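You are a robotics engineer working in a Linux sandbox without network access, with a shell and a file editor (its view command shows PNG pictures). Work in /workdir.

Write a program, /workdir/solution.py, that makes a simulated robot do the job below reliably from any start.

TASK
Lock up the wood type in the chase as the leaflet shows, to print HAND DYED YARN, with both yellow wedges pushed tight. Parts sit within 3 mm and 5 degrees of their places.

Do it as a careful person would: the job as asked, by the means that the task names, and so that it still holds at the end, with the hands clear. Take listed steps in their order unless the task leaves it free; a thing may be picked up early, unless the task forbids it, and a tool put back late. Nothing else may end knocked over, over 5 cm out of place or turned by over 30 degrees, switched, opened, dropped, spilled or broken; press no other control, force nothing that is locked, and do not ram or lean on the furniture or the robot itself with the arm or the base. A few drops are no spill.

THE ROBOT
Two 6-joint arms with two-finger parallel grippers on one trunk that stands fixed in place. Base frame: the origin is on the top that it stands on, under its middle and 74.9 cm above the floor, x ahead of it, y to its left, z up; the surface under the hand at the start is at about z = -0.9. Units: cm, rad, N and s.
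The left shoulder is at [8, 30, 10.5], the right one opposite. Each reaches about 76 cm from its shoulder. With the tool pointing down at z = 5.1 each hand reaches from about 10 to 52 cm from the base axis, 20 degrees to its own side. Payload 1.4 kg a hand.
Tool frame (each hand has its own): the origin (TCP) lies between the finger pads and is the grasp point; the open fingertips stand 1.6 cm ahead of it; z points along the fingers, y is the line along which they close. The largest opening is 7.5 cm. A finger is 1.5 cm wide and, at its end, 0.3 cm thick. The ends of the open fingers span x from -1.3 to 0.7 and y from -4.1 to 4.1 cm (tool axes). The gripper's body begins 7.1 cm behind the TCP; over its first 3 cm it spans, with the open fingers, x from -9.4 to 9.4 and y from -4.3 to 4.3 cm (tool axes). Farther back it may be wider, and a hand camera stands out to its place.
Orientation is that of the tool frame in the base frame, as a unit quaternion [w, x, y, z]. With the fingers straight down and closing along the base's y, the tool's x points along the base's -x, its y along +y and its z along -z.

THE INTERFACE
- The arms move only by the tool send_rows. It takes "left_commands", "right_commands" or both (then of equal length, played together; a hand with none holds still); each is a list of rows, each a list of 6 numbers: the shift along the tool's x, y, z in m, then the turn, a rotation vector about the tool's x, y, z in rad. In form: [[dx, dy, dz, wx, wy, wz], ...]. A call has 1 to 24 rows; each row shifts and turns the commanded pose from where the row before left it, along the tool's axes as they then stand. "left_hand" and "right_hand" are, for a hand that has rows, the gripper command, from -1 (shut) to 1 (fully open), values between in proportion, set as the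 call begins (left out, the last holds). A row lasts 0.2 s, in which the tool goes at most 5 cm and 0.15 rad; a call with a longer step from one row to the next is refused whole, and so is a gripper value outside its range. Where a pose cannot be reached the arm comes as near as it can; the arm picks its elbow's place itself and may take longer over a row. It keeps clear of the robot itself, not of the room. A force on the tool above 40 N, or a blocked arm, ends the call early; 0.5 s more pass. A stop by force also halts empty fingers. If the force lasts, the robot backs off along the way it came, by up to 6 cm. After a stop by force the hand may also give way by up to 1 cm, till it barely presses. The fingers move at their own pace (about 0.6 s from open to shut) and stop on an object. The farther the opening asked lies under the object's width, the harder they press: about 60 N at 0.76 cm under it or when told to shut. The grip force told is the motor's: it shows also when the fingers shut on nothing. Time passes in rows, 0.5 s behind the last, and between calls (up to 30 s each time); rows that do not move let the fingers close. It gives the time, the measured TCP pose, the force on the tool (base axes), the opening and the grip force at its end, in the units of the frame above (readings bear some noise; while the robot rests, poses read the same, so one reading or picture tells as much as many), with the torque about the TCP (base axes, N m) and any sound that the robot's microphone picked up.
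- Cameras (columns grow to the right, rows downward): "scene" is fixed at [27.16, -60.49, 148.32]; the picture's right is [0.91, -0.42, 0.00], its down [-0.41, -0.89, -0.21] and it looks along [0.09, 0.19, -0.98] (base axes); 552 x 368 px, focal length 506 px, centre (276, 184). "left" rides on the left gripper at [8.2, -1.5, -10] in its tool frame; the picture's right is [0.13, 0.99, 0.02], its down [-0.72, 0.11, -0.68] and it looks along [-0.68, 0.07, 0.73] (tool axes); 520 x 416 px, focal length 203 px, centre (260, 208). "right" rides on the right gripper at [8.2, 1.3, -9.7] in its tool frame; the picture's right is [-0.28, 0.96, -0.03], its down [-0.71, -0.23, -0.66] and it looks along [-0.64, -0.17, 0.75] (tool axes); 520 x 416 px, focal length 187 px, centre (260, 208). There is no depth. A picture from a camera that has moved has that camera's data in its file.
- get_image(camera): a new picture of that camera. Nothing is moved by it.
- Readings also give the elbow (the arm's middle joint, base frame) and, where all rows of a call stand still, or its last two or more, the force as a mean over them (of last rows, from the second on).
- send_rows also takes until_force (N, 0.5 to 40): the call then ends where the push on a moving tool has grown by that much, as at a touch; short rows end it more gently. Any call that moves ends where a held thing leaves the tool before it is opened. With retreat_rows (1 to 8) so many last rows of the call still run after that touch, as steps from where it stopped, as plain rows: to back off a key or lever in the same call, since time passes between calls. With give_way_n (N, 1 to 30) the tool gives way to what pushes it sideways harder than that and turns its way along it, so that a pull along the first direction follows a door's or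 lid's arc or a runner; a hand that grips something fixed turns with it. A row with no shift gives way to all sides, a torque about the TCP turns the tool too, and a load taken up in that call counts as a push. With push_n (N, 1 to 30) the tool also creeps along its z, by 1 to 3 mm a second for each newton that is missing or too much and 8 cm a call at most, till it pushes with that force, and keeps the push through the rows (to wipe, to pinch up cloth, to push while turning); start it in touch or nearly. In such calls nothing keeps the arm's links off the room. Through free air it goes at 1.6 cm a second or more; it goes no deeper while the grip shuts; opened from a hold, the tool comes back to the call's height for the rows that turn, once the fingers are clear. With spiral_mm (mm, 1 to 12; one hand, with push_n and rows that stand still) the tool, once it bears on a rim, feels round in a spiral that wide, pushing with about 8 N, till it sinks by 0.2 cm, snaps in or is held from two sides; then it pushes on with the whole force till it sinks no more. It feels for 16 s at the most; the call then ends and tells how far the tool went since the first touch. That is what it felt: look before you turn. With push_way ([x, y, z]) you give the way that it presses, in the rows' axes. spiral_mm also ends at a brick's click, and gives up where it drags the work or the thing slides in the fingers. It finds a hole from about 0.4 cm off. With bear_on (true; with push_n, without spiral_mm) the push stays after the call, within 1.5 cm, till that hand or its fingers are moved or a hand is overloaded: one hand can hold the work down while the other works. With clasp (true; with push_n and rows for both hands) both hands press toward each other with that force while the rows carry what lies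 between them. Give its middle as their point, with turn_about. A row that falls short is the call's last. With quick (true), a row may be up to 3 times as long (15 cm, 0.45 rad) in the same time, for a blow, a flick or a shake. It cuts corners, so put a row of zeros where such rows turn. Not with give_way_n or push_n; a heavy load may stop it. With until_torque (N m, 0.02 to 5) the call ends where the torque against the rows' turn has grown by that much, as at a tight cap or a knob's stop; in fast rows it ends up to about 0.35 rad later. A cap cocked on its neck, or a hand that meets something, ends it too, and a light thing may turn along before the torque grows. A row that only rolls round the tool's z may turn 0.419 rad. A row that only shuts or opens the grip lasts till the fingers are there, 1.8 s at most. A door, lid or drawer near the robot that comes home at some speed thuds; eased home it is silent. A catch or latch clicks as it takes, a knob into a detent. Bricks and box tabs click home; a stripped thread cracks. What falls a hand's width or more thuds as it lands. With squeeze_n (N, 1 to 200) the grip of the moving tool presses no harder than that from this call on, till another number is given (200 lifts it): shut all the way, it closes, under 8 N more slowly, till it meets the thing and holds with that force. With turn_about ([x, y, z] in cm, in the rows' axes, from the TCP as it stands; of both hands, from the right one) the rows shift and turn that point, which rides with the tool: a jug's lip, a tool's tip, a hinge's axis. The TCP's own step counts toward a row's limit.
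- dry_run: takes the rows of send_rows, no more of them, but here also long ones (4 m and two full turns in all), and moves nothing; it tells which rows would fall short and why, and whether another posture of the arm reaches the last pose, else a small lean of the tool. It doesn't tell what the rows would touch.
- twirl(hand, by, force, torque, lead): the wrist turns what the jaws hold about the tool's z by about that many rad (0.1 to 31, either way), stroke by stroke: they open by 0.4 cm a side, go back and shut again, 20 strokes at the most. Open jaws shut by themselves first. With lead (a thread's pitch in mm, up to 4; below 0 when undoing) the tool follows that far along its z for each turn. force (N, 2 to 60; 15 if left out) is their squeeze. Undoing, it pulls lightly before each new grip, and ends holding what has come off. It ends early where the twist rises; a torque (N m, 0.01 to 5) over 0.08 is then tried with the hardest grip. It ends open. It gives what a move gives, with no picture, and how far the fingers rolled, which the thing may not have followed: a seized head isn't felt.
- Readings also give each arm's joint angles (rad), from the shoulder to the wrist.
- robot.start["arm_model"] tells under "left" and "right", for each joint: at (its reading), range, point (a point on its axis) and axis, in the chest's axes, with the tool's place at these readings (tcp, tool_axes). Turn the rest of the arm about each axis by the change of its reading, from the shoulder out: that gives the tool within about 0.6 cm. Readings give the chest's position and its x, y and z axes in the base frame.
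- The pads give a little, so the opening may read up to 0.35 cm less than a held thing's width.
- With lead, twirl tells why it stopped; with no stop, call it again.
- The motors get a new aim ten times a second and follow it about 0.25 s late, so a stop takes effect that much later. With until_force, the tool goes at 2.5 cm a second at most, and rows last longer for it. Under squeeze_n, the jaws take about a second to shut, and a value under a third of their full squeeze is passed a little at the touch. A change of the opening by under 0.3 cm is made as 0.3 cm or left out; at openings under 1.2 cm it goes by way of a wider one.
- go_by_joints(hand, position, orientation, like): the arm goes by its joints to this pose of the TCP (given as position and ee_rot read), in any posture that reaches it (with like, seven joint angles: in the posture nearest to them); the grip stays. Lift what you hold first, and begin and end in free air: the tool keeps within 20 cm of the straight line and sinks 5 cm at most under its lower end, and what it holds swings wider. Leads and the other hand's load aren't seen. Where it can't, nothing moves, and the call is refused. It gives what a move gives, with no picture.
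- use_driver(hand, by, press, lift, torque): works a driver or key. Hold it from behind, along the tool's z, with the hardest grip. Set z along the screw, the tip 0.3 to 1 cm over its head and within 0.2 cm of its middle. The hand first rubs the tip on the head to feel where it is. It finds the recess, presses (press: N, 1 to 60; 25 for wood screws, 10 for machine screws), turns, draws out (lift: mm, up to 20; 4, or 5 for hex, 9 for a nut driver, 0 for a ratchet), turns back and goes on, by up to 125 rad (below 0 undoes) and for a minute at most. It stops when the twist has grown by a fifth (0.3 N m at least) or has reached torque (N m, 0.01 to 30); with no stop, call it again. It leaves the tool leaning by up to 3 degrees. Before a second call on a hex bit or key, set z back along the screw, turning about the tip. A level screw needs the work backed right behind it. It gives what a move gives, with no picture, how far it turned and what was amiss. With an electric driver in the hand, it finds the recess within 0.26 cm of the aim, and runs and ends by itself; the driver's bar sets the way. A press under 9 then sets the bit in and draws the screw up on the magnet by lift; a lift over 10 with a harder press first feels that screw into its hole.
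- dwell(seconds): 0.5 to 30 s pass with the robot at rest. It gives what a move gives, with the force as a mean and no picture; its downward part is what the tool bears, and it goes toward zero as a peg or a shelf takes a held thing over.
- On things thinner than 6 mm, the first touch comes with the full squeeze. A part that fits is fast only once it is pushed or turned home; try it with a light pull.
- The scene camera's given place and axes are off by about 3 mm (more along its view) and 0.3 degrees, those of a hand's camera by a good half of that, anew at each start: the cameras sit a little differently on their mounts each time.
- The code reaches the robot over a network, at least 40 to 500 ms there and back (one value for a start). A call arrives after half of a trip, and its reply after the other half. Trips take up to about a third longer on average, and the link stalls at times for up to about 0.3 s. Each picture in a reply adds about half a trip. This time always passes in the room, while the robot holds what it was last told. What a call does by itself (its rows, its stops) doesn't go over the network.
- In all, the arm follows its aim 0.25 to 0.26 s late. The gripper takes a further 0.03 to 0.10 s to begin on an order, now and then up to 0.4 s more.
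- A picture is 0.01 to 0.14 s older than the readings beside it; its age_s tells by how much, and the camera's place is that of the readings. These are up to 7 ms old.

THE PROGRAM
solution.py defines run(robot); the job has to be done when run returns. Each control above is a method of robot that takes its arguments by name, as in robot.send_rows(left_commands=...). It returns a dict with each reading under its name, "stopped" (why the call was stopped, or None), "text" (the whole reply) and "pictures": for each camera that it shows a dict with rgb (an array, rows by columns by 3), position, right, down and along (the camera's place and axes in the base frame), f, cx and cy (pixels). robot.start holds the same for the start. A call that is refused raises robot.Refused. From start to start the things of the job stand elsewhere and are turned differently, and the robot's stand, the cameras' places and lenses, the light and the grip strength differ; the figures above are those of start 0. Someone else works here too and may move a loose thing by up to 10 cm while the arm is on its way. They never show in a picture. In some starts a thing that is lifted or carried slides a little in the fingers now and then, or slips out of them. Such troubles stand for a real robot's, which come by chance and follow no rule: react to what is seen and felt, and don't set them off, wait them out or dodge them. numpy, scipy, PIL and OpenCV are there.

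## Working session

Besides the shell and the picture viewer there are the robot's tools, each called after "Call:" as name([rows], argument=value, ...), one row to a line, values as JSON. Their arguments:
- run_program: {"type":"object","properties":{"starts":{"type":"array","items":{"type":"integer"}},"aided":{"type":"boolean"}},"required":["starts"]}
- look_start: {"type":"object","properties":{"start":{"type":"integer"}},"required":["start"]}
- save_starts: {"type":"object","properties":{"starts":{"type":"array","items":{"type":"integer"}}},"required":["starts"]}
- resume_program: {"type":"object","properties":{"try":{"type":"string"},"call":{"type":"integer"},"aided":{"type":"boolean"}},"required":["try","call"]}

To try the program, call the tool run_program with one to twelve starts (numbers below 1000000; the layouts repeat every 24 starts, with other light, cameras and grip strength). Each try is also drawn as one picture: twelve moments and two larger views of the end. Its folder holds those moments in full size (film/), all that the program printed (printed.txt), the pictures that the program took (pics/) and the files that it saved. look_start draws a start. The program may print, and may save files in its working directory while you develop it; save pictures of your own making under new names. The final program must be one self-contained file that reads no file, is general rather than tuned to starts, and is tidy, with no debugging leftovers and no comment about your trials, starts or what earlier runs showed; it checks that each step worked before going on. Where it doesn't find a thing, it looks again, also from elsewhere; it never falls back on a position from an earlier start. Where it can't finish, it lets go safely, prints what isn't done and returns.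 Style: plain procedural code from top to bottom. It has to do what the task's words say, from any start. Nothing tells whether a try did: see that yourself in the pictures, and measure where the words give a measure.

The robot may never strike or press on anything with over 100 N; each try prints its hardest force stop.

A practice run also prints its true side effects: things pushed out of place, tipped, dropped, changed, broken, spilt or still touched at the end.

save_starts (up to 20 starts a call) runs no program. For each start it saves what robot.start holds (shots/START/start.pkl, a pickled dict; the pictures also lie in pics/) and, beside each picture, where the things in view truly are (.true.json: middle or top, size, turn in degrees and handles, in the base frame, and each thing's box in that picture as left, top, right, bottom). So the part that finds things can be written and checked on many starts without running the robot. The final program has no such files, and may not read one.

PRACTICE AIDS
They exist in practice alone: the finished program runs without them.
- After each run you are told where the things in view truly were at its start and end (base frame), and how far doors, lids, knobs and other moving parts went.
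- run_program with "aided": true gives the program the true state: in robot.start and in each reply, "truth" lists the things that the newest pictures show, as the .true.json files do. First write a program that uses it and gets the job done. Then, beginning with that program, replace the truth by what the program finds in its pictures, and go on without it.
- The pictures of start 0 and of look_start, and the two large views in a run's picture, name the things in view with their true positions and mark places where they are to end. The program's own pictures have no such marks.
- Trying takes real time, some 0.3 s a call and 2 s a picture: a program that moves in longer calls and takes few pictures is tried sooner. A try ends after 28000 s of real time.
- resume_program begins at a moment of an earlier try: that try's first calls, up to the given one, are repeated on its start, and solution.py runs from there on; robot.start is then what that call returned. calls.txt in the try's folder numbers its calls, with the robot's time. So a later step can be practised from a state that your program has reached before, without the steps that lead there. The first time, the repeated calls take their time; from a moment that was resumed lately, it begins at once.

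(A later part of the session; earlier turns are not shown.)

```bash
cd /workdir && cat src/p7*.py
```

```text
# ---------------------------------------------------------------- finding the leaflet and the chase

def leaflet_pairs(margin):
    """Pairs of points on and beside the leaflet, of which the first is the whiter."""
    panels = [(u, v) for u in (0.135, 0.375, 0.615, 0.855) for v in (0.43, 0.725)] + [(0.255, 0.16), (0.735, 0.16)] * 2
    pairs = [[(u + side, v), (u, v)] for u, v in panels for side in (0.105, -0.105)]
    du, dv = margin / LEAFLET_WIDTH, margin / LEAFLET_HEIGHT
    pairs += [[(t, dv), (t, -dv)] for t in np.linspace(0.05, 0.95, 10)]
    for t in np.linspace(0.05, 0.95, 5):
        pairs += [[(du, t), (-du, t)], [(1 - du, t), (1 + du, t)], [(0.5 + t / 2, 1 - dv), (0.5 + t / 2, 1 + dv)]]
    u, v = np.reshape(pairs, (-1, 2)).T
    return apply(spin(0, -LEAFLET_LEAN), np.c_[(u - 0.5) * LEAFLET_WIDTH, 0 * u, v * LEAFLET_HEIGHT])


def chase_pairs(margin):
    """Pairs of points beside and on the chase, of which the first is the brighter."""
    pairs = []
    for edge in edge_points(rectangle(*OUTSIDE), 2.5, 0, 0, 0, 0):
        pairs += [[edge[:2] + margin * edge[2:4], edge[:2] - depth * edge[2:4]] for depth in (margin, 5)]
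    pairs += [[(x, 10.2), (x + 7 * np.sign(x), 10.2)] for x in (-2.6, -2.2, -1.3, -0.5, 0.5, 1.3, 2.2, 2.6)]
    return np.c_[np.reshape(pairs, (-1, 2)), np.full(2 * len(pairs), 1.3)]


def soften(view):
    return Record(frame=view.frame, f=view.f, centre=view.centre, image=cv2.GaussianBlur(view.image, (0, 0), 1.3))


def pair_scores(views, channel, points, poses):
    """How clearly the pairs differ in one colour, for each pose (x, y, yaw, size)."""
    frames = shift(0, 0, job.x[LEVEL]) @ at_spot(poses) @ scaled(poses[:, 3])
    scores = 0
    for view in views:
        values = sample(view.image, pixels(view, inverse(view.frame) @ frames, points))
        bright, dark = values[:, ::2], values[:, 1::2]
        seen = np.minimum(bright[..., 3], dark[..., 3]) > 0.99
        scores = scores + (seen * np.tanh((bright[..., channel] - dark[..., channel]) / 0.35)).mean(1)
    return scores


def refine_pose(views, channel, pairs, starts, margin):
    """Climbs from each start to the pose at which the pairs differ most, and returns the best."""
    found = []
    for pose in starts:
        for step in (1, 1, 0.6, 0.6, 0.3, 0.3, 0.15, 0.1):
            poses = pose + lattice(*[[-1, 0, 1]] * 4) * [1, 1, 0.05, 0.04] * step
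            poses[:, 3] = np.clip(poses[:, 3], 0.88, 1.14)
            scores = pair_scores(views, channel, pairs(max(margin, step)), poses)
            pose = poses[scores.argmax()]
        found.append((scores.max(), pose))
    return max(found, key=lambda entry: entry[0])[1]


def seek_pose(views, channel, pairs, middle, reach):
    best = []
    for yaw in np.radians(np.arange(0, 360, 7.5)):
        poses = lattice(middle[0] + spread(reach[0], 2), middle[1] + spread(reach[1], 2), [yaw], [1])
        scores = pair_scores(views, channel, pairs(1.3), poses)
        best.append((scores.max(), poses[scores.argmax()]))
    best.sort(key=lambda entry: -entry[0])
    return refine_pose(views, channel, pairs, [pose for _, pose in best[:10]], 0.5)


FEET = [rectangle(7.4, 20.4) + [6, 30], rectangle(7.4, 20.4) + [6, -30], rectangle(9, 9)]


def set_fixtures(margin):
    """The solids that stay where they are: the leaflet with its prop, and the robot's feet."""
    width, height = LEAFLET_WIDTH * job.leaflet[3] + 3 * margin, LEAFLET_HEIGHT * job.leaflet[3] + 2 * margin
    depth = height * np.sin(LEAFLET_LEAN) + 1
    board = prism(rectangle(width, depth) + [0, depth / 2], -1, height * np.cos(LEAFLET_LEAN))
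    board[0] = [0, -np.cos(LEAFLET_LEAN), np.sin(LEAFLET_LEAN), -margin]
    feet = [prism(foot, -1, 2.1) for foot in FEET]
    job.fixtures = np.array([board @ inverse(shift(0, 0, job.x[LEVEL]) @ at_spot(job.leaflet))] + feet)


# ---------------------------------------------------------------- finding the parts

def mosaic(views, top):
    """The edges of several views on one level plane, and the frame of its first pixel."""
    nadirs = np.round(apply(inverse(table_frame()), np.array([view.frame[:3, 3] for view in views]))[:, :2]).astype(int)
    corner, side = nadirs.min(0) - 30, 60 * GRAIN + 1
    total = np.zeros((*(np.ptp(nadirs, axis=0)[::-1] * GRAIN + side), 3), np.float32)
    aside = np.linspace(-30, 30, side) ** 2
    for view, nadir in zip(views, nadirs):
        flat = flatten(view, table_frame() @ shift(*nadir), top, 30)
        height = flat.eye[2] - top
        weight = np.clip((view.f * height / (height ** 2 + aside + aside[:, None]) - 2.7) / 4, 0, 1)
        column, row = (nadir - nadirs.min(0)) * GRAIN
        total[row:row + side, column:column + side] += np.dstack([flat.field[..., 2:], flat.free]) * weight[..., None]
    return total[..., :2] / (total[..., 2:] + 0.1), table_frame() @ shift(*corner)


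def proposals(views, shapes, taken):
    """The frames at which the top face of one of the shapes fits, outside the taken outlines, best first."""
    fields = {}
    for top in {shape.top for shape in shapes}:
        field, frame = mosaic(views, top)
        for outline in taken:
            cv2.fillConvexPoly(field, np.round((grown(outline, 0.35) - frame[:2, 3]) * GRAIN / job.x[SIZE]).astype(np.int32), 0)
        fields[top] = cv2.GaussianBlur(field, (0, 0), 0.8)
    radius = max(length(shape.outline).max() for shape in shapes)
    half = int(radius * GRAIN) + 1
    best, best_yaw = np.zeros((2, field.shape[0] - 2 * half, field.shape[1] - 2 * half), np.float32)
    for shape in shapes:
        edges = shape.edges[shape.edges[:, 5] > 0]
        doubled = (edges[:, 2] + 1j * edges[:, 3]) ** 2
        weights = 1 - (doubled * doubled.mean().conjugate()).real * (radius < 4)
        for yaw in np.linspace(0, shape.period, int(shape.period * radius / 0.55), endpoint=False):
            points, normals = (edges[:, [0, 2]] + 1j * edges[:, [1, 3]]).T * np.exp(1j * yaw)
            kernel = np.zeros((2 * half + 1, 2 * half + 1, 2), np.float32)
            np.add.at(kernel, tuple(np.round(np.array([points.imag, points.real]) * GRAIN + half).astype(int)),
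                      np.c_[(normals ** 2).real, (normals ** 2).imag] * weights[:, None] / weights.sum())
            scores = cv2.matchTemplate(fields[shape.top], kernel, cv2.TM_CCORR)
            best_yaw[scores > best] = yaw
            best = np.maximum(best, scores)
    rows, columns = np.nonzero((best == cv2.dilate(best, np.ones((21, 21)))) & (best > 0.14))
    spots = np.c_[(columns + half) / GRAIN, (rows + half) / GRAIN, best_yaw[rows, columns]]
    return frame @ at_spot(spots[np.argsort(-best[rows, columns])[:300]])


def mean_colour(view, to_camera, points):
    values = sample(view.image, pixels(view, to_camera, points))
    return values[:, 3] @ values[:, :3] / (values[:, 3].sum() + 1e-9)


def tint_misfit(kind, colour, around):
    low, high = TINTS["letter" if kind in GLYPHS else kind.split()[0]]
    tint = np.r_[colour[0], -np.diff(colour), (colour - around) @ [[1, 1], [0, 0], [0, -1]]]
    return min(0.7 * abs(tint - np.clip(tint, low, high)).sum(), 0.02 if colour[2] > -0.1 else 0.08 if colour[1] > -0.1 else 0.25)


def oddness(kind, spot):
    """What speaks against a find: lying far from the chase, or being a block when all letters are known."""
    far = length(spot[:2] - job.middle) - 48
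    return 0.015 * max(far, 0) + 0.1 * ("block" in kind and sum(thing.kind in GLYPHS for thing in job.things) >= 14)


def close_ups(views, frame, shape):
    """The views that show the surroundings of a frame, flattened, latest first."""
    flats = []
    for view in views[::-1]:
        grain = sharpness(view, frame)
        if grain > 3 and sample(view.image, pixels(view, inverse(view.frame) @ frame, shape.face))[:, 3].mean() > 0.45:
            flat = flatten(view, frame, shape.top, abs(shape.outline).max(0) + 5)
            flat.view, flat.weight = view, min(grain / 4 - 0.6, 1.3)
            flats.append(flat)
    return flats[:3] + sorted(flats[3:], key=lambda flat: -flat.weight)[:4]


def second_opinion(flat, kind, spot, score):
    """What to add to a match's score. A stick's edges end, unlike those of the table or of a patch of light.
    A letter stands on a block, which is yellower than its face."""
    shape = SHAPES[kind]
    if kind in FAMILIES[1]:
        return min(0.65 * score - match_scores(flat, shape, spot_of(at_spot(spot) @ shift([-6, 6])))[0].max(), 0)
    if kind not in GLYPHS:
        return 0
    sides = np.repeat([0.22, -0.22], len(shape.edges))
    edges = np.tile(shape.edges, (2, 1))
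    points = apply(at_spot(spot), np.c_[edges[:, :2] + sides[:, None] * edges[:, 2:4], 0 * sides])
    yellow = sample(flat.image, points[:, :2] * GRAIN + flat.half) @ [1, 0, -1, 0]
    block = match_scores(flat, shape.block, spot[None])[0][0]
    return 0.15 * min(unit(yellow - yellow.mean()) @ unit(sides) - 0.5, 0.25) + 0.3 * min(block - 0.35, 0.1)


def evidence(flats, kind, spot):
    """How well the close-ups show a part near a spot. The latest alone may decide, as it may be new there."""
    shape, frame, results = SHAPES[kind], flats[0].frame, []
    ring = np.c_[shape.edges[:, :2] + 2 * shape.edges[:, 2:4], np.ones(len(shape.edges))]
    for flat in flats:
        found, score, share = best_match(flat, shape, spot[None], edges_in_view(flat.view, shape, frame @ at_spot(spot))[1])
        to_camera = inverse(flat.view.frame) @ frame @ at_spot(found)
        results.append([max(2 * share - 0.9, 0) * flat.weight, score + second_opinion(flat, kind, found, score), *found,
                        *mean_colour(flat.view, to_camera, shape.face), *mean_colour(flat.view, to_camera, ring)])
    weights, values = np.array(results)[:, 0] + 1e-9, np.array(results)[:, 1:]
    latest = np.clip(2.2 - np.cumsum(weights) + weights, 0, weights)
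    if latest @ values[:, 0] / 2.2 - 0.15 > weights @ values[:, 0] / weights.sum():
        weights = latest
    mean = weights @ values / weights.sum()
    spot, score = spot_of(frame @ at_spot(mean[1:4])), mean[0] * weights.sum() / (weights.sum() + 0.05)
    return Record(kind=kind, spot=spot, weight=weights.sum(),
                  score=score - tint_misfit(kind, mean[4:7], mean[7:]) - oddness(kind, spot))


def identify(flats, kinds):
    """Which of the kinds the close-ups show best, and by how much it leads the next kind or way round."""
    guesses = []
    for kind in kinds:
        shape = SHAPES[kind]
        radius = length(shape.outline).max()
        for turn in np.arange(0, shape.period - 1, np.pi if radius > 4 else np.pi / 2):
            spots = lattice(spread(0.24 * radius, 0.33), spread(0.2 * radius, 0.28), turn + spread(0.9 / radius, 0.46 / radius))
            total = sum(flat.weight * np.multiply(*match_scores(flat, shape, spots)) for flat in flats)
            guesses.append((total.max(), kind, spots[total.argmax()]))
    guesses.sort(key=lambda guess: -guess[0])
    best, second, *_ = sorted((evidence(flats, kind, spot) for _, kind, spot in guesses[:5]), key=lambda find: -find.score)
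    best.lead, best.outline = best.score - second.score, footprint(best.kind, best.spot)
    return best


def footprint(kind, spot, margin=0):
    return apply(at_spot(spot), np.c_[grown(SHAPES[kind].outline * job.x[SIZE], margin), np.zeros(4)])[:, :2]


def overlap(first, second, share=0.2):
    """Whether more than a share of one of two four-sided outlines lies in the other."""
    if (first.min(0) > second.max(0)).any() or (second.min(0) > first.max(0)).any():
        return False
    u, v = lattice(*[np.linspace(0.04, 0.96, 13)] * 2).T
    blend = np.c_[(1 - u) * (1 - v), u * (1 - v), u * v, (1 - u) * v]
    return any((((blend @ a)[:, None] - b) * outward(b) @ [1, 1] < 0).all(1).mean() > share
               for a, b in ((first, second), (second, first)))


def discover(views, kinds, known):
    """The parts of these kinds that the views show beside the known things, best first."""
    taken = [footprint(thing.kind, job.x[thing.slot[:3]]) for thing in known] + FEET + job.phantoms
    frames = proposals(views, [SHAPES[kind] for kind in kinds], taken)
    frames = [near for near in frames[distance_to(job.fixtures[0], frames[:, :3, 3]) > -0.5]
              if not any(overlap(footprint(kinds[0], spot_of(near)), other) for other in taken)]
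    finds = [identify(flats, kinds) for near in frames[:min(8 + 2 * len(views), 45)]
             if (flats := close_ups(views, near, SHAPES[kinds[0]]))]
    kept = []
    for find in sorted(finds, key=lambda find: -find.score):
        if not any(overlap(find.outline, other) for other in taken):
            # the shadow or the side of another thing can pass for a part
            find.score -= 0.1 * any(overlap(footprint(find.kind, find.spot, 0.5), other, 0.01) for other in taken)
            taken += [find.outline] * int(find.score > 0.4)
            kept.append(find)
    return sorted(kept, key=lambda find: -find.score)


def discover_letters(view):
    """Adds the letters that a view shows for the first time, or more clearly as another letter."""
    sure = [thing for thing in job.things if thing.kind not in GLYPHS or thing.seen == job.looks and thing.score > 0.6]
    matches = []
    for find in discover([view], list(GLYPHS), sure):
        rivals = [thing for thing in job.things if overlap(find.outline, footprint(thing.kind, job.x[thing.slot[:3]]))]
        if find.score > 0.48 and all(find.score > thing.score + 0.02 for thing in rivals):
            for thing in rivals:
                forget(thing)
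            thing = new_thing(find.kind, find.spot, 4, find.score)
            matches.append((thing, shape_frame(thing)))
    view.frame = None
    correct(view, matches)
    view.frame = camera_frame(view)


def go_over(views):
    """Learns from views once more, with what is known by now."""
    now = [arm.q for arm in job.arms]
    for view in views:
        note_joints(view.arm, view.q)
        view.frame = None
        take_in(view)
    for arm, q in zip(job.arms, now):
        note_joints(arm, q)


def lacking(kind):
    return NEEDED.count(kind) - sum(thing.kind == kind for thing in job.things)


def take_stock(views, families=FAMILIES, but=None):
    """Adds the things that the views show beside the known ones. Returns the finds that want a closer look."""
    doubtful = []
    for kinds in families:
        faint = []
        for find in discover(views, kinds, [thing for thing in job.things if thing is not but]):
            wanted = lacking(find.kind) > 0
            sure = find.score > 0.55 and find.weight > 1.2 and find.lead > 0.04
            if find.score > (0.45 if wanted else 0.55 if find.kind in NEEDED else 0.37 if find.kind in GLYPHS else 0.45) and find.weight > 0.4:
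                lay(new_thing(find.kind, find.spot, 0.3, find.score), find.spot)
                doubtful += [find] * (not sure and find.kind in NEEDED + ["O"])
            elif find.score > (0.3 if wanted else 0.4):
                faint.append(find)
        doubtful += faint[:2 * sum(lacking(kind) for kind in kinds if lacking(kind) > 0)]
    return sorted(doubtful, key=lambda find: -find.score)


# ---------------------------------------------------------------- looking about

def random_postures():
    """Postures with the hand a little above the parts, to look from or to go by."""
    q = job.chance.uniform([-2.5, -0.6, 0.55, -1.3, -0.7, -1.95], [2.5, 1.5, 2.7, 0.45, 0.7, 1.95], (40000, 6))
    q[:, 3] += np.pi - q[:, 1] - q[:, 2]
    height = links(job.arms[0], q)[3][:, 2, 3]
    return q[(slack(q) > 0.05) & (height > 9) & (height < 28)]


def view_quality(arm, postures, points):
    """From 0 to about 1.5: how well the arm's camera would show each point from each posture."""
    cameras = true_links(arm, postures, job.x)[3] @ arm.mount
    free = sample(arm.window, pixels(arm.lens, inverse(cameras), points))[..., 0]
    rays = cameras[:, None, :3, 3] - points
    grain = arm.lens.f * rays[..., 2] / (rays ** 2).sum(-1)
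    return free * np.interp(grain, [3.5, 7, 12], [0, 1, 1.5])


def look_from_best(choices):
    """Goes to the best posture that has a clear way and looks. choices holds (arm, postures, their worth)."""
    ranked = []
    for arm, postures, worth in choices:
        worth = worth * (arm.side * postures[:, 0] > -1.5) * (1 if arm.at_work else 0.6) / (1 + 0.08 * length(postures - arm.q))
        best = np.argsort(-worth)[:150]
        points, radii = arm_balls(arm, true_links(arm, postures[best], job.x), 7.5)
        safe = (clearance(arm, postures[best], 7.5) > 2.5) & ((points[..., 2] - radii).min(1) > job.x[LEVEL] + 6.5)
        ranked += [(worth[i], arm, postures[i]) for i in best[safe] if worth[i] > 0]
    for _, arm, posture in sorted(ranked, key=lambda entry: -entry[0])[:18:3]:
        try:
            travel(arm, posture, None if arm.held else 7.5)
            return look(arm)
        except Trouble as trouble:
            note("look failed", trouble)
            recover(arm)
    return None


def look_closely(spot, views=()):
    """A close view of a spot, if there is one, from another side than the given views."""
    target = np.r_[spot[:2], job.x[LEVEL] + 2]
    earlier = np.reshape([view.frame[:3, 3] for view in views], (-1, 3))
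    choices = []
    for arm in job.arms:
        eyes = (links(arm, job.postures)[3] @ arm.mount)[:, :3, 3]
        quality = view_quality(arm, job.postures, target + lattice([-3, 0, 3], [-3, 0, 3], [0])).mean(1)
        steep = unit(eyes - target)[:, 2]
        choices.append((arm, job.postures, quality * steep * cdist(eyes, earlier).min(1, initial=8)))
    return look_from_best(choices)


def scene_view():
    return new_view(job.robot.get_image(camera="scene")["pictures"]["scene"], None)


def sweep(middle, radius):
    """Yields view after view of the table round a middle, each of what is least seen so far. Places at which the
    scene camera shows something come first."""
    scene = scene_view()
    colours = scene.image[..., :3]
    busy = length(cv2.GaussianBlur(colours, (0, 0), 1.5) - cv2.GaussianBlur(colours, (0, 0), 5))
    ground = lattice(spread(radius, radius / 14), spread(radius, radius / 14), [0])
    ground = ground[length(ground) <= radius] + [*middle, job.x[LEVEL] + 2]
    behind = (apply(inverse(at_spot(job.leaflet)), ground)[:, 1] > 0) & (distance_to(job.fixtures[0], ground) < 1)
    ground = ground[~behind & (cdist(ground[:, :2], [arm.base[:2, 3] for arm in job.arms]).min(1) < 80)]
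    busy = sample(cv2.dilate(busy, np.ones((15, 15)))[..., None], pixels(scene, inverse(scene.frame), ground))[:, 0]
    unseen = np.interp(busy, [0.1, 0.25], [0.15, 1]) / (1 + (length(ground[:, :2] - middle) / (0.85 * radius)) ** 8)
    options = []
    for arm in job.arms:
        postures = job.postures[length(links(arm, job.postures)[3][:, :2, 3] - middle) < 45][:3500]
        options.append((arm, postures, view_quality(arm, postures, ground).clip(0, 1)))
    while view := look_from_best([(arm, postures, quality @ unseen) for arm, postures, quality in options]):
        unseen = unseen * (1 - 0.8 * view_quality(view.arm, view.q[None], ground)[0].clip(0, 1))
        yield view


def begin(robot):
    job.robot, job.chance, job.looks = robot, np.random.default_rng(0), 0
    job.x, job.cov, job.things = np.zeros(0), np.zeros((0, 0)), []
    job.steps, job.failed, job.phantoms, job.lost = leaflet_steps(), [], [], []
    new_states([-0.45, 1], [0.5, 0.05])
    job.arms = [new_arm("left", 1, robot.start), new_arm("right", -1, robot.start)]
    job.postures = random_postures()
    for arm in job.arms:
        arm.lens = new_view(robot.start["pictures"][arm.name], arm)
        arm.window = cv2.erode(arm.lens.image[..., 3], np.ones((31, 31)), borderValue=0)[..., None]


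def label_score(views, pose):
    """How much redder than the wall beside it the chase's HEAD label would be."""
    frame = shift(0, 0, job.x[LEVEL]) @ at_spot(pose) @ scaled(pose[3])
    points = lattice([WALL_TOP], 10.2 + spread(1, 0.5), [-2.8, -2, 2, 2.8, -8, -6, 6, 8])[:, ::-1]
    values = np.reshape([sample(view.image, pixels(view, inverse(view.frame) @ frame, points)) for view in views], (-1, 5, 2, 4, 4))
    redness = np.median(values[..., 0] - values[..., 1], 3) @ [1, -1]
    seen = values[..., 3].min((1, 2, 3)) > 0.99
    return np.tanh(redness.max(1) / 0.25) @ seen / (seen.sum() + 1)


def find_chase(views, middle, reach):
    """The chase's spot."""
    pose = seek_pose(views, 0, chase_pairs, middle, (reach, reach))
    poses = [refine_pose(views, 0, chase_pairs, [pose + [0, 0, k * np.pi / 2, 0]], 0.5) for k in range(4)]
    return max(poses, key=lambda pose: label_score(views, pose))[:3]


def survey():
    """Finds the leaflet, so as to keep clear of it, then the chase and the parts."""
    scenes = [soften(new_view(job.robot.start["pictures"]["scene"], None))]
    job.leaflet = seek_pose(scenes, 2, leaflet_pairs, (48, 0), (42, 74))
    set_fixtures(2)
    park_both()
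    scenes.append(soften(scene_view()))
    job.leaflet = seek_pose(scenes, 2, leaflet_pairs, (48, 0), (42, 74))
    set_fixtures(2)
    middle = job.middle = find_chase(scenes, (at_spot(job.leaflet) @ shift(0, -20))[:2, 3], 20)[:2]
    note("leaflet", job.leaflet, "chase", middle)
    views, round_trip = [], sweep(middle, 55)
    for view in islice(round_trip, 20):
        views.append(view)
        discover_letters(view)
    for arm in job.arms:
        sight_fingers(arm, [arm.lens] + [view for view in views if view.arm is arm])
    go_over(views)
    soft = [soften(view) for view in views]
    job.leaflet = refine_pose(soft + scenes, 2, leaflet_pairs, [job.leaflet], 0.4)
    set_fixtures(0.5)
    job.chase = new_thing("chase", find_chase(soft + scenes, middle, 12), 0.3)
    note("leaflet", job.leaflet, "chase", job.x[job.chase.slot[:3]], job.x[:2])
    checked = []
    for attempt in range(5):
        for thing in job.things:
            if thing is not job.chase:
                forget(thing)
        doubtful = [find for find in take_stock(views) if all(length((find.spot - spot)[:2]) > 3 for spot in checked)]
        note("stock", len(views), [k for k in set(NEEDED) if lacking(k)], [(f.kind, f.spot[:2].round(), round(f.score, 2), round(f.weight, 1), round(f.lead, 2)) for f in doubtful])
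        complete = all(lacking(kind) <= 0 for kind in NEEDED)
        go_over(views[-20:])
        if complete and not doubtful or attempt == 4:
            break
        for find in doubtful[:5]:
            checked.append(find.spot)
            for _ in range(2):
                views += filter(None, [look_closely(find.spot, views)])
        views += islice(round_trip, 0 if complete else 6)
    job.easy = easy_ground()
    job.ground = np.vstack([job.x[thing.slot[:2]] for thing in job.things] + FEET)
    note("things", *[f"{t.kind}:{t.score:.2f}" for t in job.things])
```

```bash
cd /workdir && cat src/p8*.py
```

```text
# ---------------------------------------------------------------- planning how to carry a part

HOVER = 4.5


def in_chase(spot):
    """The frame on the chase's floor for a spot given in the chase, at nominal size."""
    size = job.x[SIZE]
    return thing_frame(job.chase) @ shift(0, 0, FLOOR * size) @ at_spot(np.multiply(spot, [size, size, 1]))


def forme():
    """The chase and what lies in it."""
    return [job.chase] + [thing for thing in job.things if job.x[thing.slot[3]]]


def grip_widths(thing, holds):
    """How wide a part is between the fingers. A hold is the tool's frame in the part's."""
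    outline = thing.shape.outline * job.x[SIZE]
    across = np.interp(holds[..., 0, 3] - 0.3, outline[:2, 0], (outline[:1:-1] - outline[:2])[:, 1])
    return np.where(abs(holds[..., 0, 1]) > 0.7, np.ptp(outline[:, 0]), across)


def ways_to_hold(thing):
    """The holds for a part and how awkward each is."""
    outline = thing.shape.outline * job.x[SIZE]
    stick = thing.kind in FAMILIES[1]
    yaw, along, tilt, lean = lattice(np.arange(0, 6, np.pi if stick else np.pi / 2),
                                     spread(4, 1) * 0.22 * outline.max() if stick else [-0.6, -0.2, 0, 0.6],
                                     np.arange(-4, 7) * 0.12, [0, 0.1, -0.1, 0.22, -0.22, 0.36, -0.36, 0.5, -0.5]).T
    spine = (outline[:2] + outline[:1:-1]) / 2
    axis = at_spot([*spine.mean(0), np.arctan2(*(spine[1] - spine[0])[::-1])])
    holds = axis @ spin(2, yaw) @ shift(along) @ spin(0, lean) @ DOWN @ spin(1, -tilt) @ shift(0, 0, -0.9)
    tips = 0.85 if thing.kind == "wedge" else 0.9 * job.x[SIZE] if "taper" in thing.kind else 0.6
    holds[:, 2, 3] += (tips + 0.65 * np.cos(tilt) * np.cos(lean) + 0.45 * abs(np.sin(tilt))
                       + abs(np.sin(lean)) * (grip_widths(thing, holds) / 2 + 0.4))
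    costs = 3 * tilt ** 2 + 8 * abs(lean) + (0.06 if stick else 0.8) * along ** 2
    deep = holds[:, 2, 3] + 1.5 * holds[:, 2, 2] + abs(np.sin(lean)) * grip_widths(thing, holds) / 2 < thing.shape.top * job.x[SIZE] - 0.2
    return holds[deep], costs[deep]


def strain(arm, thing, tools, gaps):
    """How awkward it is to bring the open fingers down round a part to each tool frame; infinite if impossible."""
    q = joints_for(arm, tools)
    costs = np.full(len(q), np.inf)
    gaps = np.round(np.broadcast_to(gaps, len(q)) * 5) / 5
    for gap in np.unique(gaps[slack(q) > 0.03]):
        chosen = (slack(q) > 0.03) & (gaps == gap)
        above = reachable(arm, shift(0, 0, HOVER) @ tools[chosen])
        room = np.minimum(clearance(arm, q[chosen], gap, [thing]), clearance(arm, np.nan_to_num(above), gap, [thing]))
        costs[chosen] = np.interp(np.where(slack(above) > 0, room, -1), [-0.05, 0.1, 0.3, 0.55], [12, 6, 1.5, 0], np.inf)
    return costs + np.interp(slack(q), [0.03, 0.1, 0.25], [2, 0.5, 0])


def tried_before(tools):
    """An extra cost for tool frames like those at which something has gone wrong."""
    return sum(2 * np.exp(-abs((tools - failed) * [1, 1, 1, 0.3]).sum((1, 2)) / 2) for failed in job.failed)


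def landing(step, thing, holds):
    """For each hold, the frames by which the part goes down near its place, with room for the fingers."""
    none = np.zeros(len(holds))
    if thing.kind == "wedge":
        wall = np.sign(wrap(step.spot[2], np.pi / 2))
        back = spin(2, none - wall * HALF_TAPER) @ shift(-6.2, -0.5 * wall) @ spin(2, wall * HALF_TAPER)
        moves = [shift(0, 0, 0.4) @ back, shift(0, 0, -0.15) @ back]
    elif "taper" in thing.kind:
        away = 1 if thing.kind == "dark taper" else -1
        corner = shift(*thing.shape.outline[0 if away > 0 else 3] * job.x[SIZE])
        swung = corner @ spin(2, away * 1.05 / (holds[:, 0, 3] - corner[0, 3])) @ inverse(corner)
        moves = [shift(x, away * y, z) @ swung for x, y, z in
                 ((0.9, 0.6, 1.65), (0.9, -0.1, 1.65), (0.9, 0.05, 0.25), (-0.1, 0.1, 0.15), (0, 0.1, -0.15))]
    else:
        crosswise = abs(holds[:, 0, 1]) > 0.7
        moves = [shift(np.where(crosswise, 1.3, free), -np.where(crosswise, free, 1.3), z)
                 for free, z in ((0.55, 0.4), (-0.25, 0.15), (-0.15, -0.15))]
    return in_chase(step.spot) @ np.stack(moves, 1)


def ways_round(thing, holds):
    """The holds, and for a part that is the same both ways round, those with the part turned."""
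    return spin(2, np.arange(0, 6, thing.shape.period))[:, None] @ holds


def placing_strain(arm, step, thing, holds):
    frames = landing(step, thing, holds)
    rest = frames[:, 2 if "taper" in thing.kind else 0]
    rest[:, 2, 3] = in_chase(step.spot)[2, 3]
    costs = strain(arm, thing, rest @ holds, grip_widths(thing, holds) + release_room(thing))
    suited = abs(holds[:, 2, 1]) < 0.17
    if thing.kind == "wedge":
        suited &= abs(holds[:, 0, 1]) > 0.7
    if thing.kind in FAMILIES[1]:
        suited &= abs(holds[:, 0, 3] - 0.8 * ("taper" in thing.kind)) < (2.6 if "taper" in thing.kind else 3.6)
    return np.where(suited, costs, np.inf)


def release_room(thing):
    return 0.5 if "taper" in thing.kind else 0.8


def free_frames(thing):
    """Frames on the bare table, among the other things, at which a part can be put down, and their costs."""
    size = job.x[SIZE]
    corners = cv2.convexHull(np.float32(job.ground))
    spots = job.chance.uniform([*np.min(job.ground, 0), -np.pi], [*np.max(job.ground, 0), np.pi], (5000, 3))
    spots = spots[[cv2.pointPolygonTest(corners, spot[:2], True) > length(thing.shape.outline).max() - 2 for spot in spots]]
    frames = shift(0, 0, job.x[LEVEL]) @ at_spot(spots)
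    rim = np.c_[thing.shape.edges[::3, :2] * size, np.full(len(thing.shape.edges[::3]), 1.6)]
    frames = frames[room_around(apply(frames, rim), 0, [thing]).min(1) > 1.55]
    aside = abs(spot_of(inverse(shape_frame(job.chase)) @ frames)[:, :2]) - OUTSIDE / 2
    frames = frames[aside.max(1) > 0][:350]
    detour = cdist(frames[:, :2, 3], [thing_frame(thing)[:2, 3], thing_frame(job.chase)[:2, 3]]).sum(1)
    return frames, 0.03 * detour + 3 * sum(length(frames[:, :2, 3] - failed[:2, 3]) < 6 for failed in job.failed)


def best_of_each_way(holds, costs):
    """The cheapest hold for each way that the hand can face."""
    facing = np.round(np.arctan2(holds[:, 1, 1], holds[:, 0, 1]) / (np.pi / 2)) % 4
    best = [np.where(facing == way, costs, np.inf).argmin() for way in np.unique(facing[np.isfinite(costs)])]
    return [(holds[i], costs[i]) for i in best]


def onward_costs(step, thing, frames):
    """What it would cost to get a part into its place from each of the frames."""
    holds, awkward = ways_to_hold(thing)
    holds, awkward = holds[awkward < 1.2], awkward[awkward < 1.2]
    onward = 12 + 0.3 * length(frames[:, :2, 3] - job.x[job.chase.slot[:2]])
    for arm in job.arms:
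        for hold, cost in best_of_each_way(holds, awkward + placing_strain(arm, step, thing, holds)):
            for turned in ways_round(thing, hold)[:, 0]:
                onward = np.minimum(onward, cost + strain(arm, thing, frames @ turned, grip_widths(thing, hold) + 1.5))
    return onward


def plan_pick(step, thing):
    """The cost, arm and hold for taking a part to its place, or first to where it is easier to take, and how
    awkward its easiest grip is."""
    holds, awkward = ways_to_hold(thing)
    picks, plans = [], []
    for arm in job.arms:
        costs = awkward + strain(arm, thing, thing_frame(thing) @ holds, grip_widths(thing, holds) + 1.5)
        costs += 2 * tried_before(thing_frame(thing) @ holds)
        picks += [(arm, hold, cost) for hold, cost in best_of_each_way(holds, costs) if cost < 9]
        fair = np.flatnonzero(costs < 9)
        for turned in ways_round(thing, holds[fair]) if len(fair) else []:
            total = costs[fair] + 0.7 * awkward[fair] + placing_strain(arm, step, thing, turned) + 0.3 * (not arm.at_work)
            plans.append((total.min(), arm, holds[fair[total.argmin()]]))
    if all(cost > 4.5 for cost, _, _ in plans):
        frames, costs = free_frames(thing)
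        costs = costs + onward_costs(step, thing, frames)
        for arm, hold, cost in picks:
            total = cost + 2 + costs + strain(arm, thing, frames @ hold, grip_widths(thing, hold) + 1.5)
            plans.append((total.min(initial=np.inf), arm, hold))
    easiest = min((cost for _, _, cost in picks), default=np.inf)
    return *min(plans, key=lambda plan: plan[0], default=(np.inf, None, None)), easiest


# ---------------------------------------------------------------- taking up and setting down

def hold_of(thing):
    return inverse(thing_frame(thing)) @ tool_frame(thing.holder)


def rise(arm, height):
    glide(arm, shift(0, 0, height) @ tool_frame(arm), 1.0, within=np.inf)


def descend(arm, tool, within=None, short=0.45):
    """Goes down to a tool frame; something is amiss if the tool stops more than short above it."""
    left = glide(arm, tool, 0.7 if within else 0.4, within)
    note("descend", left)
    if left[2] < -short:
        job.failed.append(tool)
        raise Trouble("something is in the way down")


def take_up(arm, thing, hold):
    width, planned = grip_widths(thing, hold), thing_frame(thing) @ hold
    gaps = np.minimum(width + np.array([3, 2.2, 1.5]), 7.4)
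    costs = strain(arm, thing, np.array([planned] * 3), gaps + [0.8, 0.6, 0]) + [0, 0.2, 0.6]
    travel(arm, reachable(arm, shift(0, 0, HOVER) @ planned), gaps[costs.argmin()])
    for height in (2.2, 0):
        look(arm)
        if height and thing.seen < job.looks - 1:
            job.failed.append(planned)
            thing.misses = 9
            raise Trouble(f"the {thing.kind} is not where it was")
        tool = thing_frame(thing) @ hold
        if length((tool - planned)[:3, 3]) > 1.2 or length((tool - planned)[:3, 1]) > 0.2:
            raise Trouble(f"the {thing.kind} has moved")
        descend(arm, shift(0, 0, height) @ tool, 0.2)
    send(arm, [arm.aim] * 5, 0, squeeze_n=35)
    note("grip", thing.kind, float(width), arm.gap)
    if not -0.55 < arm.gap - width < 0.35 + 2 * abs(hold[2, 1]):
        job.failed.append(planned)
        thing.empty_grips += arm.gap < 0.4
        set_gap(arm, max(arm.gap, width) + 1)
        loosen(thing, 0.7, 0.2)
        raise Trouble(f"the fingers have missed the {thing.kind}")
    reached = inverse(thing_frame(thing)) @ tool_frame(arm)
    closing = unit(hold[:3, 1] * [1, 1, 0])
    settled = hold @ spin(1, np.arcsin(hold[:3, 0] @ reached[:3, 2]))
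    settled[:3, 3] = reached[:3, 3] - closing * (closing @ (reached - hold)[:3, 3])
    arm.held, thing.holder, thing.grip = thing, arm, inverse(settled)
    job.x[thing.slot] = 0
    reset_doubt(thing, np.zeros(6))
    rise(arm, HOVER)


def lay(thing, spot):
    """Counts a part as lying at a spot, on the table or on the chase's floor."""
    inside = (abs(spot_of(inverse(shape_frame(job.chase)) @ at_spot(spot))[:2]) < INSIDE / 2).all()
    job.x[thing.slot] = [*spot, FLOOR * job.x[SIZE] * inside, 0, 0]
    thing.shape = (SHAPES_IN_CHASE if inside else SHAPES)[thing.kind]


def let_go(thing):
    lay(thing, spot_of(thing_frame(thing)))
    reset_doubt(thing, [0.3, 0.3, 0.3 / length(thing.shape.outline).max(), 0, 0, 0])
    thing.holder.held = thing.holder = None


def set_down(thing, way_down, in_place):
    """Sets a held part down, by its place or on the table. way_down gives the part's frames for a hold."""
    arm = thing.holder

    def tools(height=None):
        frames = way_down(hold_of(thing))
        if height is not None:
            frames[:, 2, 3] = frames[-1, 2, 3] + height
        return frames @ hold_of(thing)

    travel(arm, reachable(arm, tools(HOVER)[0]))
    for _ in range(2):
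        check_hold(look(arm), thing)
        descend(arm, tools(2.9)[0], 0.15)
    if in_place and max(other.seen for other in forme()) < job.looks - 2:
        job.chase.misses = 9
        raise Trouble("the chase does not show")
    first, *rest = tools()
    descend(arm, first, 0.2 if in_place else None, 0.45 if in_place else 1.6)
    for tool in rest:
        descend(arm, tool, None, 0.75 if in_place else 2.2)
    send(arm, [arm.q] * 2)
    set_gap(arm, max(arm.gap, grip_widths(thing, hold_of(thing))) + (release_room(thing) if in_place else 1.5))
    let_go(thing)
    rise(arm, HOVER)


def deliver(step, thing):
    """Sets a held part down by its place if this hold allows it, or else where a better hold can be had."""
    arm = thing.holder
    holds = ways_round(thing, hold_of(thing))[:, 0]
    direct = placing_strain(arm, step, thing, holds) + (np.inf if step.landings > 1 else 0)
    note("deliver", direct)
    if direct.min() > 4:
        frames, costs = free_frames(thing)
        costs = costs + onward_costs(step, thing, frames) + strain(arm, thing, frames @ holds[0], arm.gap + 1.5)
        if costs.min(initial=np.inf) + 2 * step.fetches - 2 < direct.min():
            note("relay", spot_of(frames[costs.argmin()]), costs.min())
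            set_down(thing, lambda hold: shift(0, 0, [0.5, -0.15]) @ frames[costs.argmin()], False)
            return
    if np.isinf(direct.min()):
        raise Trouble(f"there is nowhere to put the {thing.kind} down")
    step.landings += 1
    turn = spin(2, np.pi * direct.argmin())
    set_down(thing, lambda hold: landing(step, thing, turn @ hold[None])[0] @ turn, True)


SHUT_CORNERS = np.vstack([lattice([-0.45, 0.7], [-0.28, 0.28], [1.55]), lattice([-3.1, 0.7], [-0.9, 0.9], [-1.7])])


def easy_ground():
    """The points on the table at which an arm can work at ease."""
    reach, bearing = lattice(np.arange(23, 60, 1.5), spread(2.3, 0.035)).T
    points = []
    for arm in job.arms:
        tools = (shift(*arm.base[:2, 3], job.x[LEVEL] + 3) @ spin(2, bearing) @ shift(reach)
                 @ spin(1, np.interp(reach, [42, 60], [0, -0.7])) @ DOWN)
        q = np.nan_to_num(joints_for(arm, tools))
        room = np.min([distance_to(planes, tools[:, :3, 3]) for planes in job.fixtures], 0)
        points.append(tools[(room > 8) & (slack(q) > 0) & (clearance(arm, q, 5, job.things) > 0.6), :2, 3])
    return KDTree(np.vstack(points))


def remoteness(points):
    """How far points on the table are from the easy ground."""
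    return np.maximum(job.easy.query(points[:, :2])[0] - 1, 0)


def hook_costs(arm, thing, choices):
    """For each choice of how to hook the shut fingers over a part's top edge: the cost, tool frame and move."""
    around, beyond, slant, far, yaw, lean, roll = choices.T
    frame, top, rows = thing_frame(thing), thing.shape.top * job.x[SIZE], np.arange(len(choices))
    outline, side, share = footprint(thing.kind, spot_of(frame)), around.astype(int), around % 1
    edges, inward = (np.roll(outline, -1, 0) - outline)[side], np.arctan2(*-outward(outline)[side].T[::-1])
    hooks = shift(*(outline[side] + edges * share[:, None]).T, frame[2, 3] + top) @ spin(2, inward)
    out, ways, walls = (frame - arm.base)[:2, 3], spin(2, inward + slant)[:, :3, 0], prism(outline, 0, 1)[:4]
    tools = spin(2, np.arctan2(out[1], out[0]) + yaw - inward) @ spin(1, -lean) @ spin(2, roll) @ DOWN
    corners = apply(tools, SHUT_CORNERS)
    inside = corners[..., :1] - corners[rows, corners[..., 2].argmin(1), None, :1] - beyond[:, None, None]
    tip, other = lattice(range(4), range(8)).astype(int).T
    rises = (corners[:, other] - corners[:, tip]) / np.maximum(inside[:, other] - inside[:, tip], 1e-3)
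    crossings = corners[:, tip] - rises * inside[:, tip]
    lowest = rows, np.where((inside[:, tip] < 0) & (inside[:, other] > 0), crossings, 99)[..., 2].argmin(1)
    tools, slope, moves = hooks @ shift(*-crossings[lowest].T) @ tools, rises[lowest][:, 2], ways * far[:, None]
    footing = (-(hooks[:, :, 3] @ walls.T - 0.01) / np.maximum(ways @ walls[:, :3].T, 1e-6)).min(1) / top
    gain = remoteness(frame[None, :3, 3]) - remoteness(frame[:3, 3] + moves)
    costs = (np.interp(footing, [0.6, 1, 1.3], [6, 1, 0], np.inf) + np.interp(beyond, [0.3, 0.9], [2, 0])
             + np.interp(length(edges) * (0.5 - abs(share - 0.5)), [0.3, 0.6, 1.2], [4, 1, 0], np.inf)
             + np.interp(slope * np.cos(slant), [0.1, 0.25, 0.4], [5, 1, 0], np.inf) + tried_before(tools)
             + np.interp(slope, [0.55, 1], [0, 4], None, np.inf) + np.interp(gain, [-6, 0, 2, 6], [20, 6, 2.5, 0]))
    q = joints_for(arm, tools)
    upper_arm = apply(links(arm, np.nan_to_num(q))[0], LINK_BALLS[0][:, :3])
    costs += 10 * np.maximum(LINK_BALLS[0][:, 3] - distance_to(job.fixtures[0], upper_arm), 0).max(1)
    return np.where(slack(q) > 0.03, costs, np.inf), tools, moves


def plan_drag(thing):
    """For a part that is hard to grip where it lies: the cost, the arm, the frame of its fingers hooked over
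    the part, and the move that makes the part easier to take."""
    low, high = np.array([[0, 0.3, -1.1, 2, -1.1, 0, -2.4], [3.999, 1.2, 1.1, 6, 1.1, 1.3, 2.4]])
    rim = apply(thing_frame(thing), load_balls(thing)[:, :3]) + [0, 0, 0.8]
    plans = []
    for arm in job.arms:
        choices = job.chance.uniform(low, high, (30000, 7))
        for stray in (0.12, 0.06, 0.03, 0):
            costs, tools, moves = hook_costs(arm, thing, choices)
            fair = np.argsort(costs)[:1500]
            costs, tools, moves = costs[fair], tools[fair], moves[fair]
            room = room_around(rim + np.linspace(moves / 4, moves, 4)[:, :, None], 0.4, [thing]).min(2)
            costs += (np.interp(room.min(0), [-1, 0, 0.8], [12, 1.5, 0]) + np.interp(room[-1], [0, 2], [1.5, 0])
                      + strain(arm, thing, tools, 0) + strain(arm, thing, shift(*moves.T) @ tools, 0))
            plans.append((costs.min(), arm, tools[costs.argmin()], moves[costs.argmin()]))
            best = choices[fair[np.argsort(costs)[:40]]]
            choices = np.clip(job.chance.normal(np.tile(best, (100, 1)), stray * (high - low)), low, high)
        note("drag plan", arm.name, costs.min(), best[0]) if np.isfinite(costs.min()) else 0
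    return min(plans, key=lambda plan: plan[0])


def drag(arm, tool, move, thing):
    """Draws a part over the table by its top edge."""
    hooked = inverse(thing_frame(thing)) @ tool
    job.failed.append(tool)
    travel(arm, reachable(arm, shift(0, 0, 3) @ tool), 0)
    for height in (1.5, 0.5):
        look(arm)
        tool = thing_frame(thing) @ hooked
        descend(arm, shift(0, 0, height) @ tool, 0.2, np.inf)
    left = glide(arm, tool, 0.3, force=(0, 0, -1.5))
    note("hooked", thing.seen == job.looks, left)
    lever = complex(*(apply(tool, TIP)[0, :2] - job.x[thing.slot[:2]]))
    loosen(thing, 1.5, 0.3)
    left = glide(arm, shift(*move) @ tool, 0.5, force=(0, 0, -1.5))
    note("dragged", left)
    pull = 0.85 * complex(*move[:2])
    turn = (lever.conjugate() * pull).imag / (abs(lever) ** 2 + 20)
    pull += lever * (1 - np.exp(1j * turn))
    job.x[thing.slot[:3]] += pull.real, pull.imag, turn
    rise(arm, HOVER)
    check_on(arm, thing)
```

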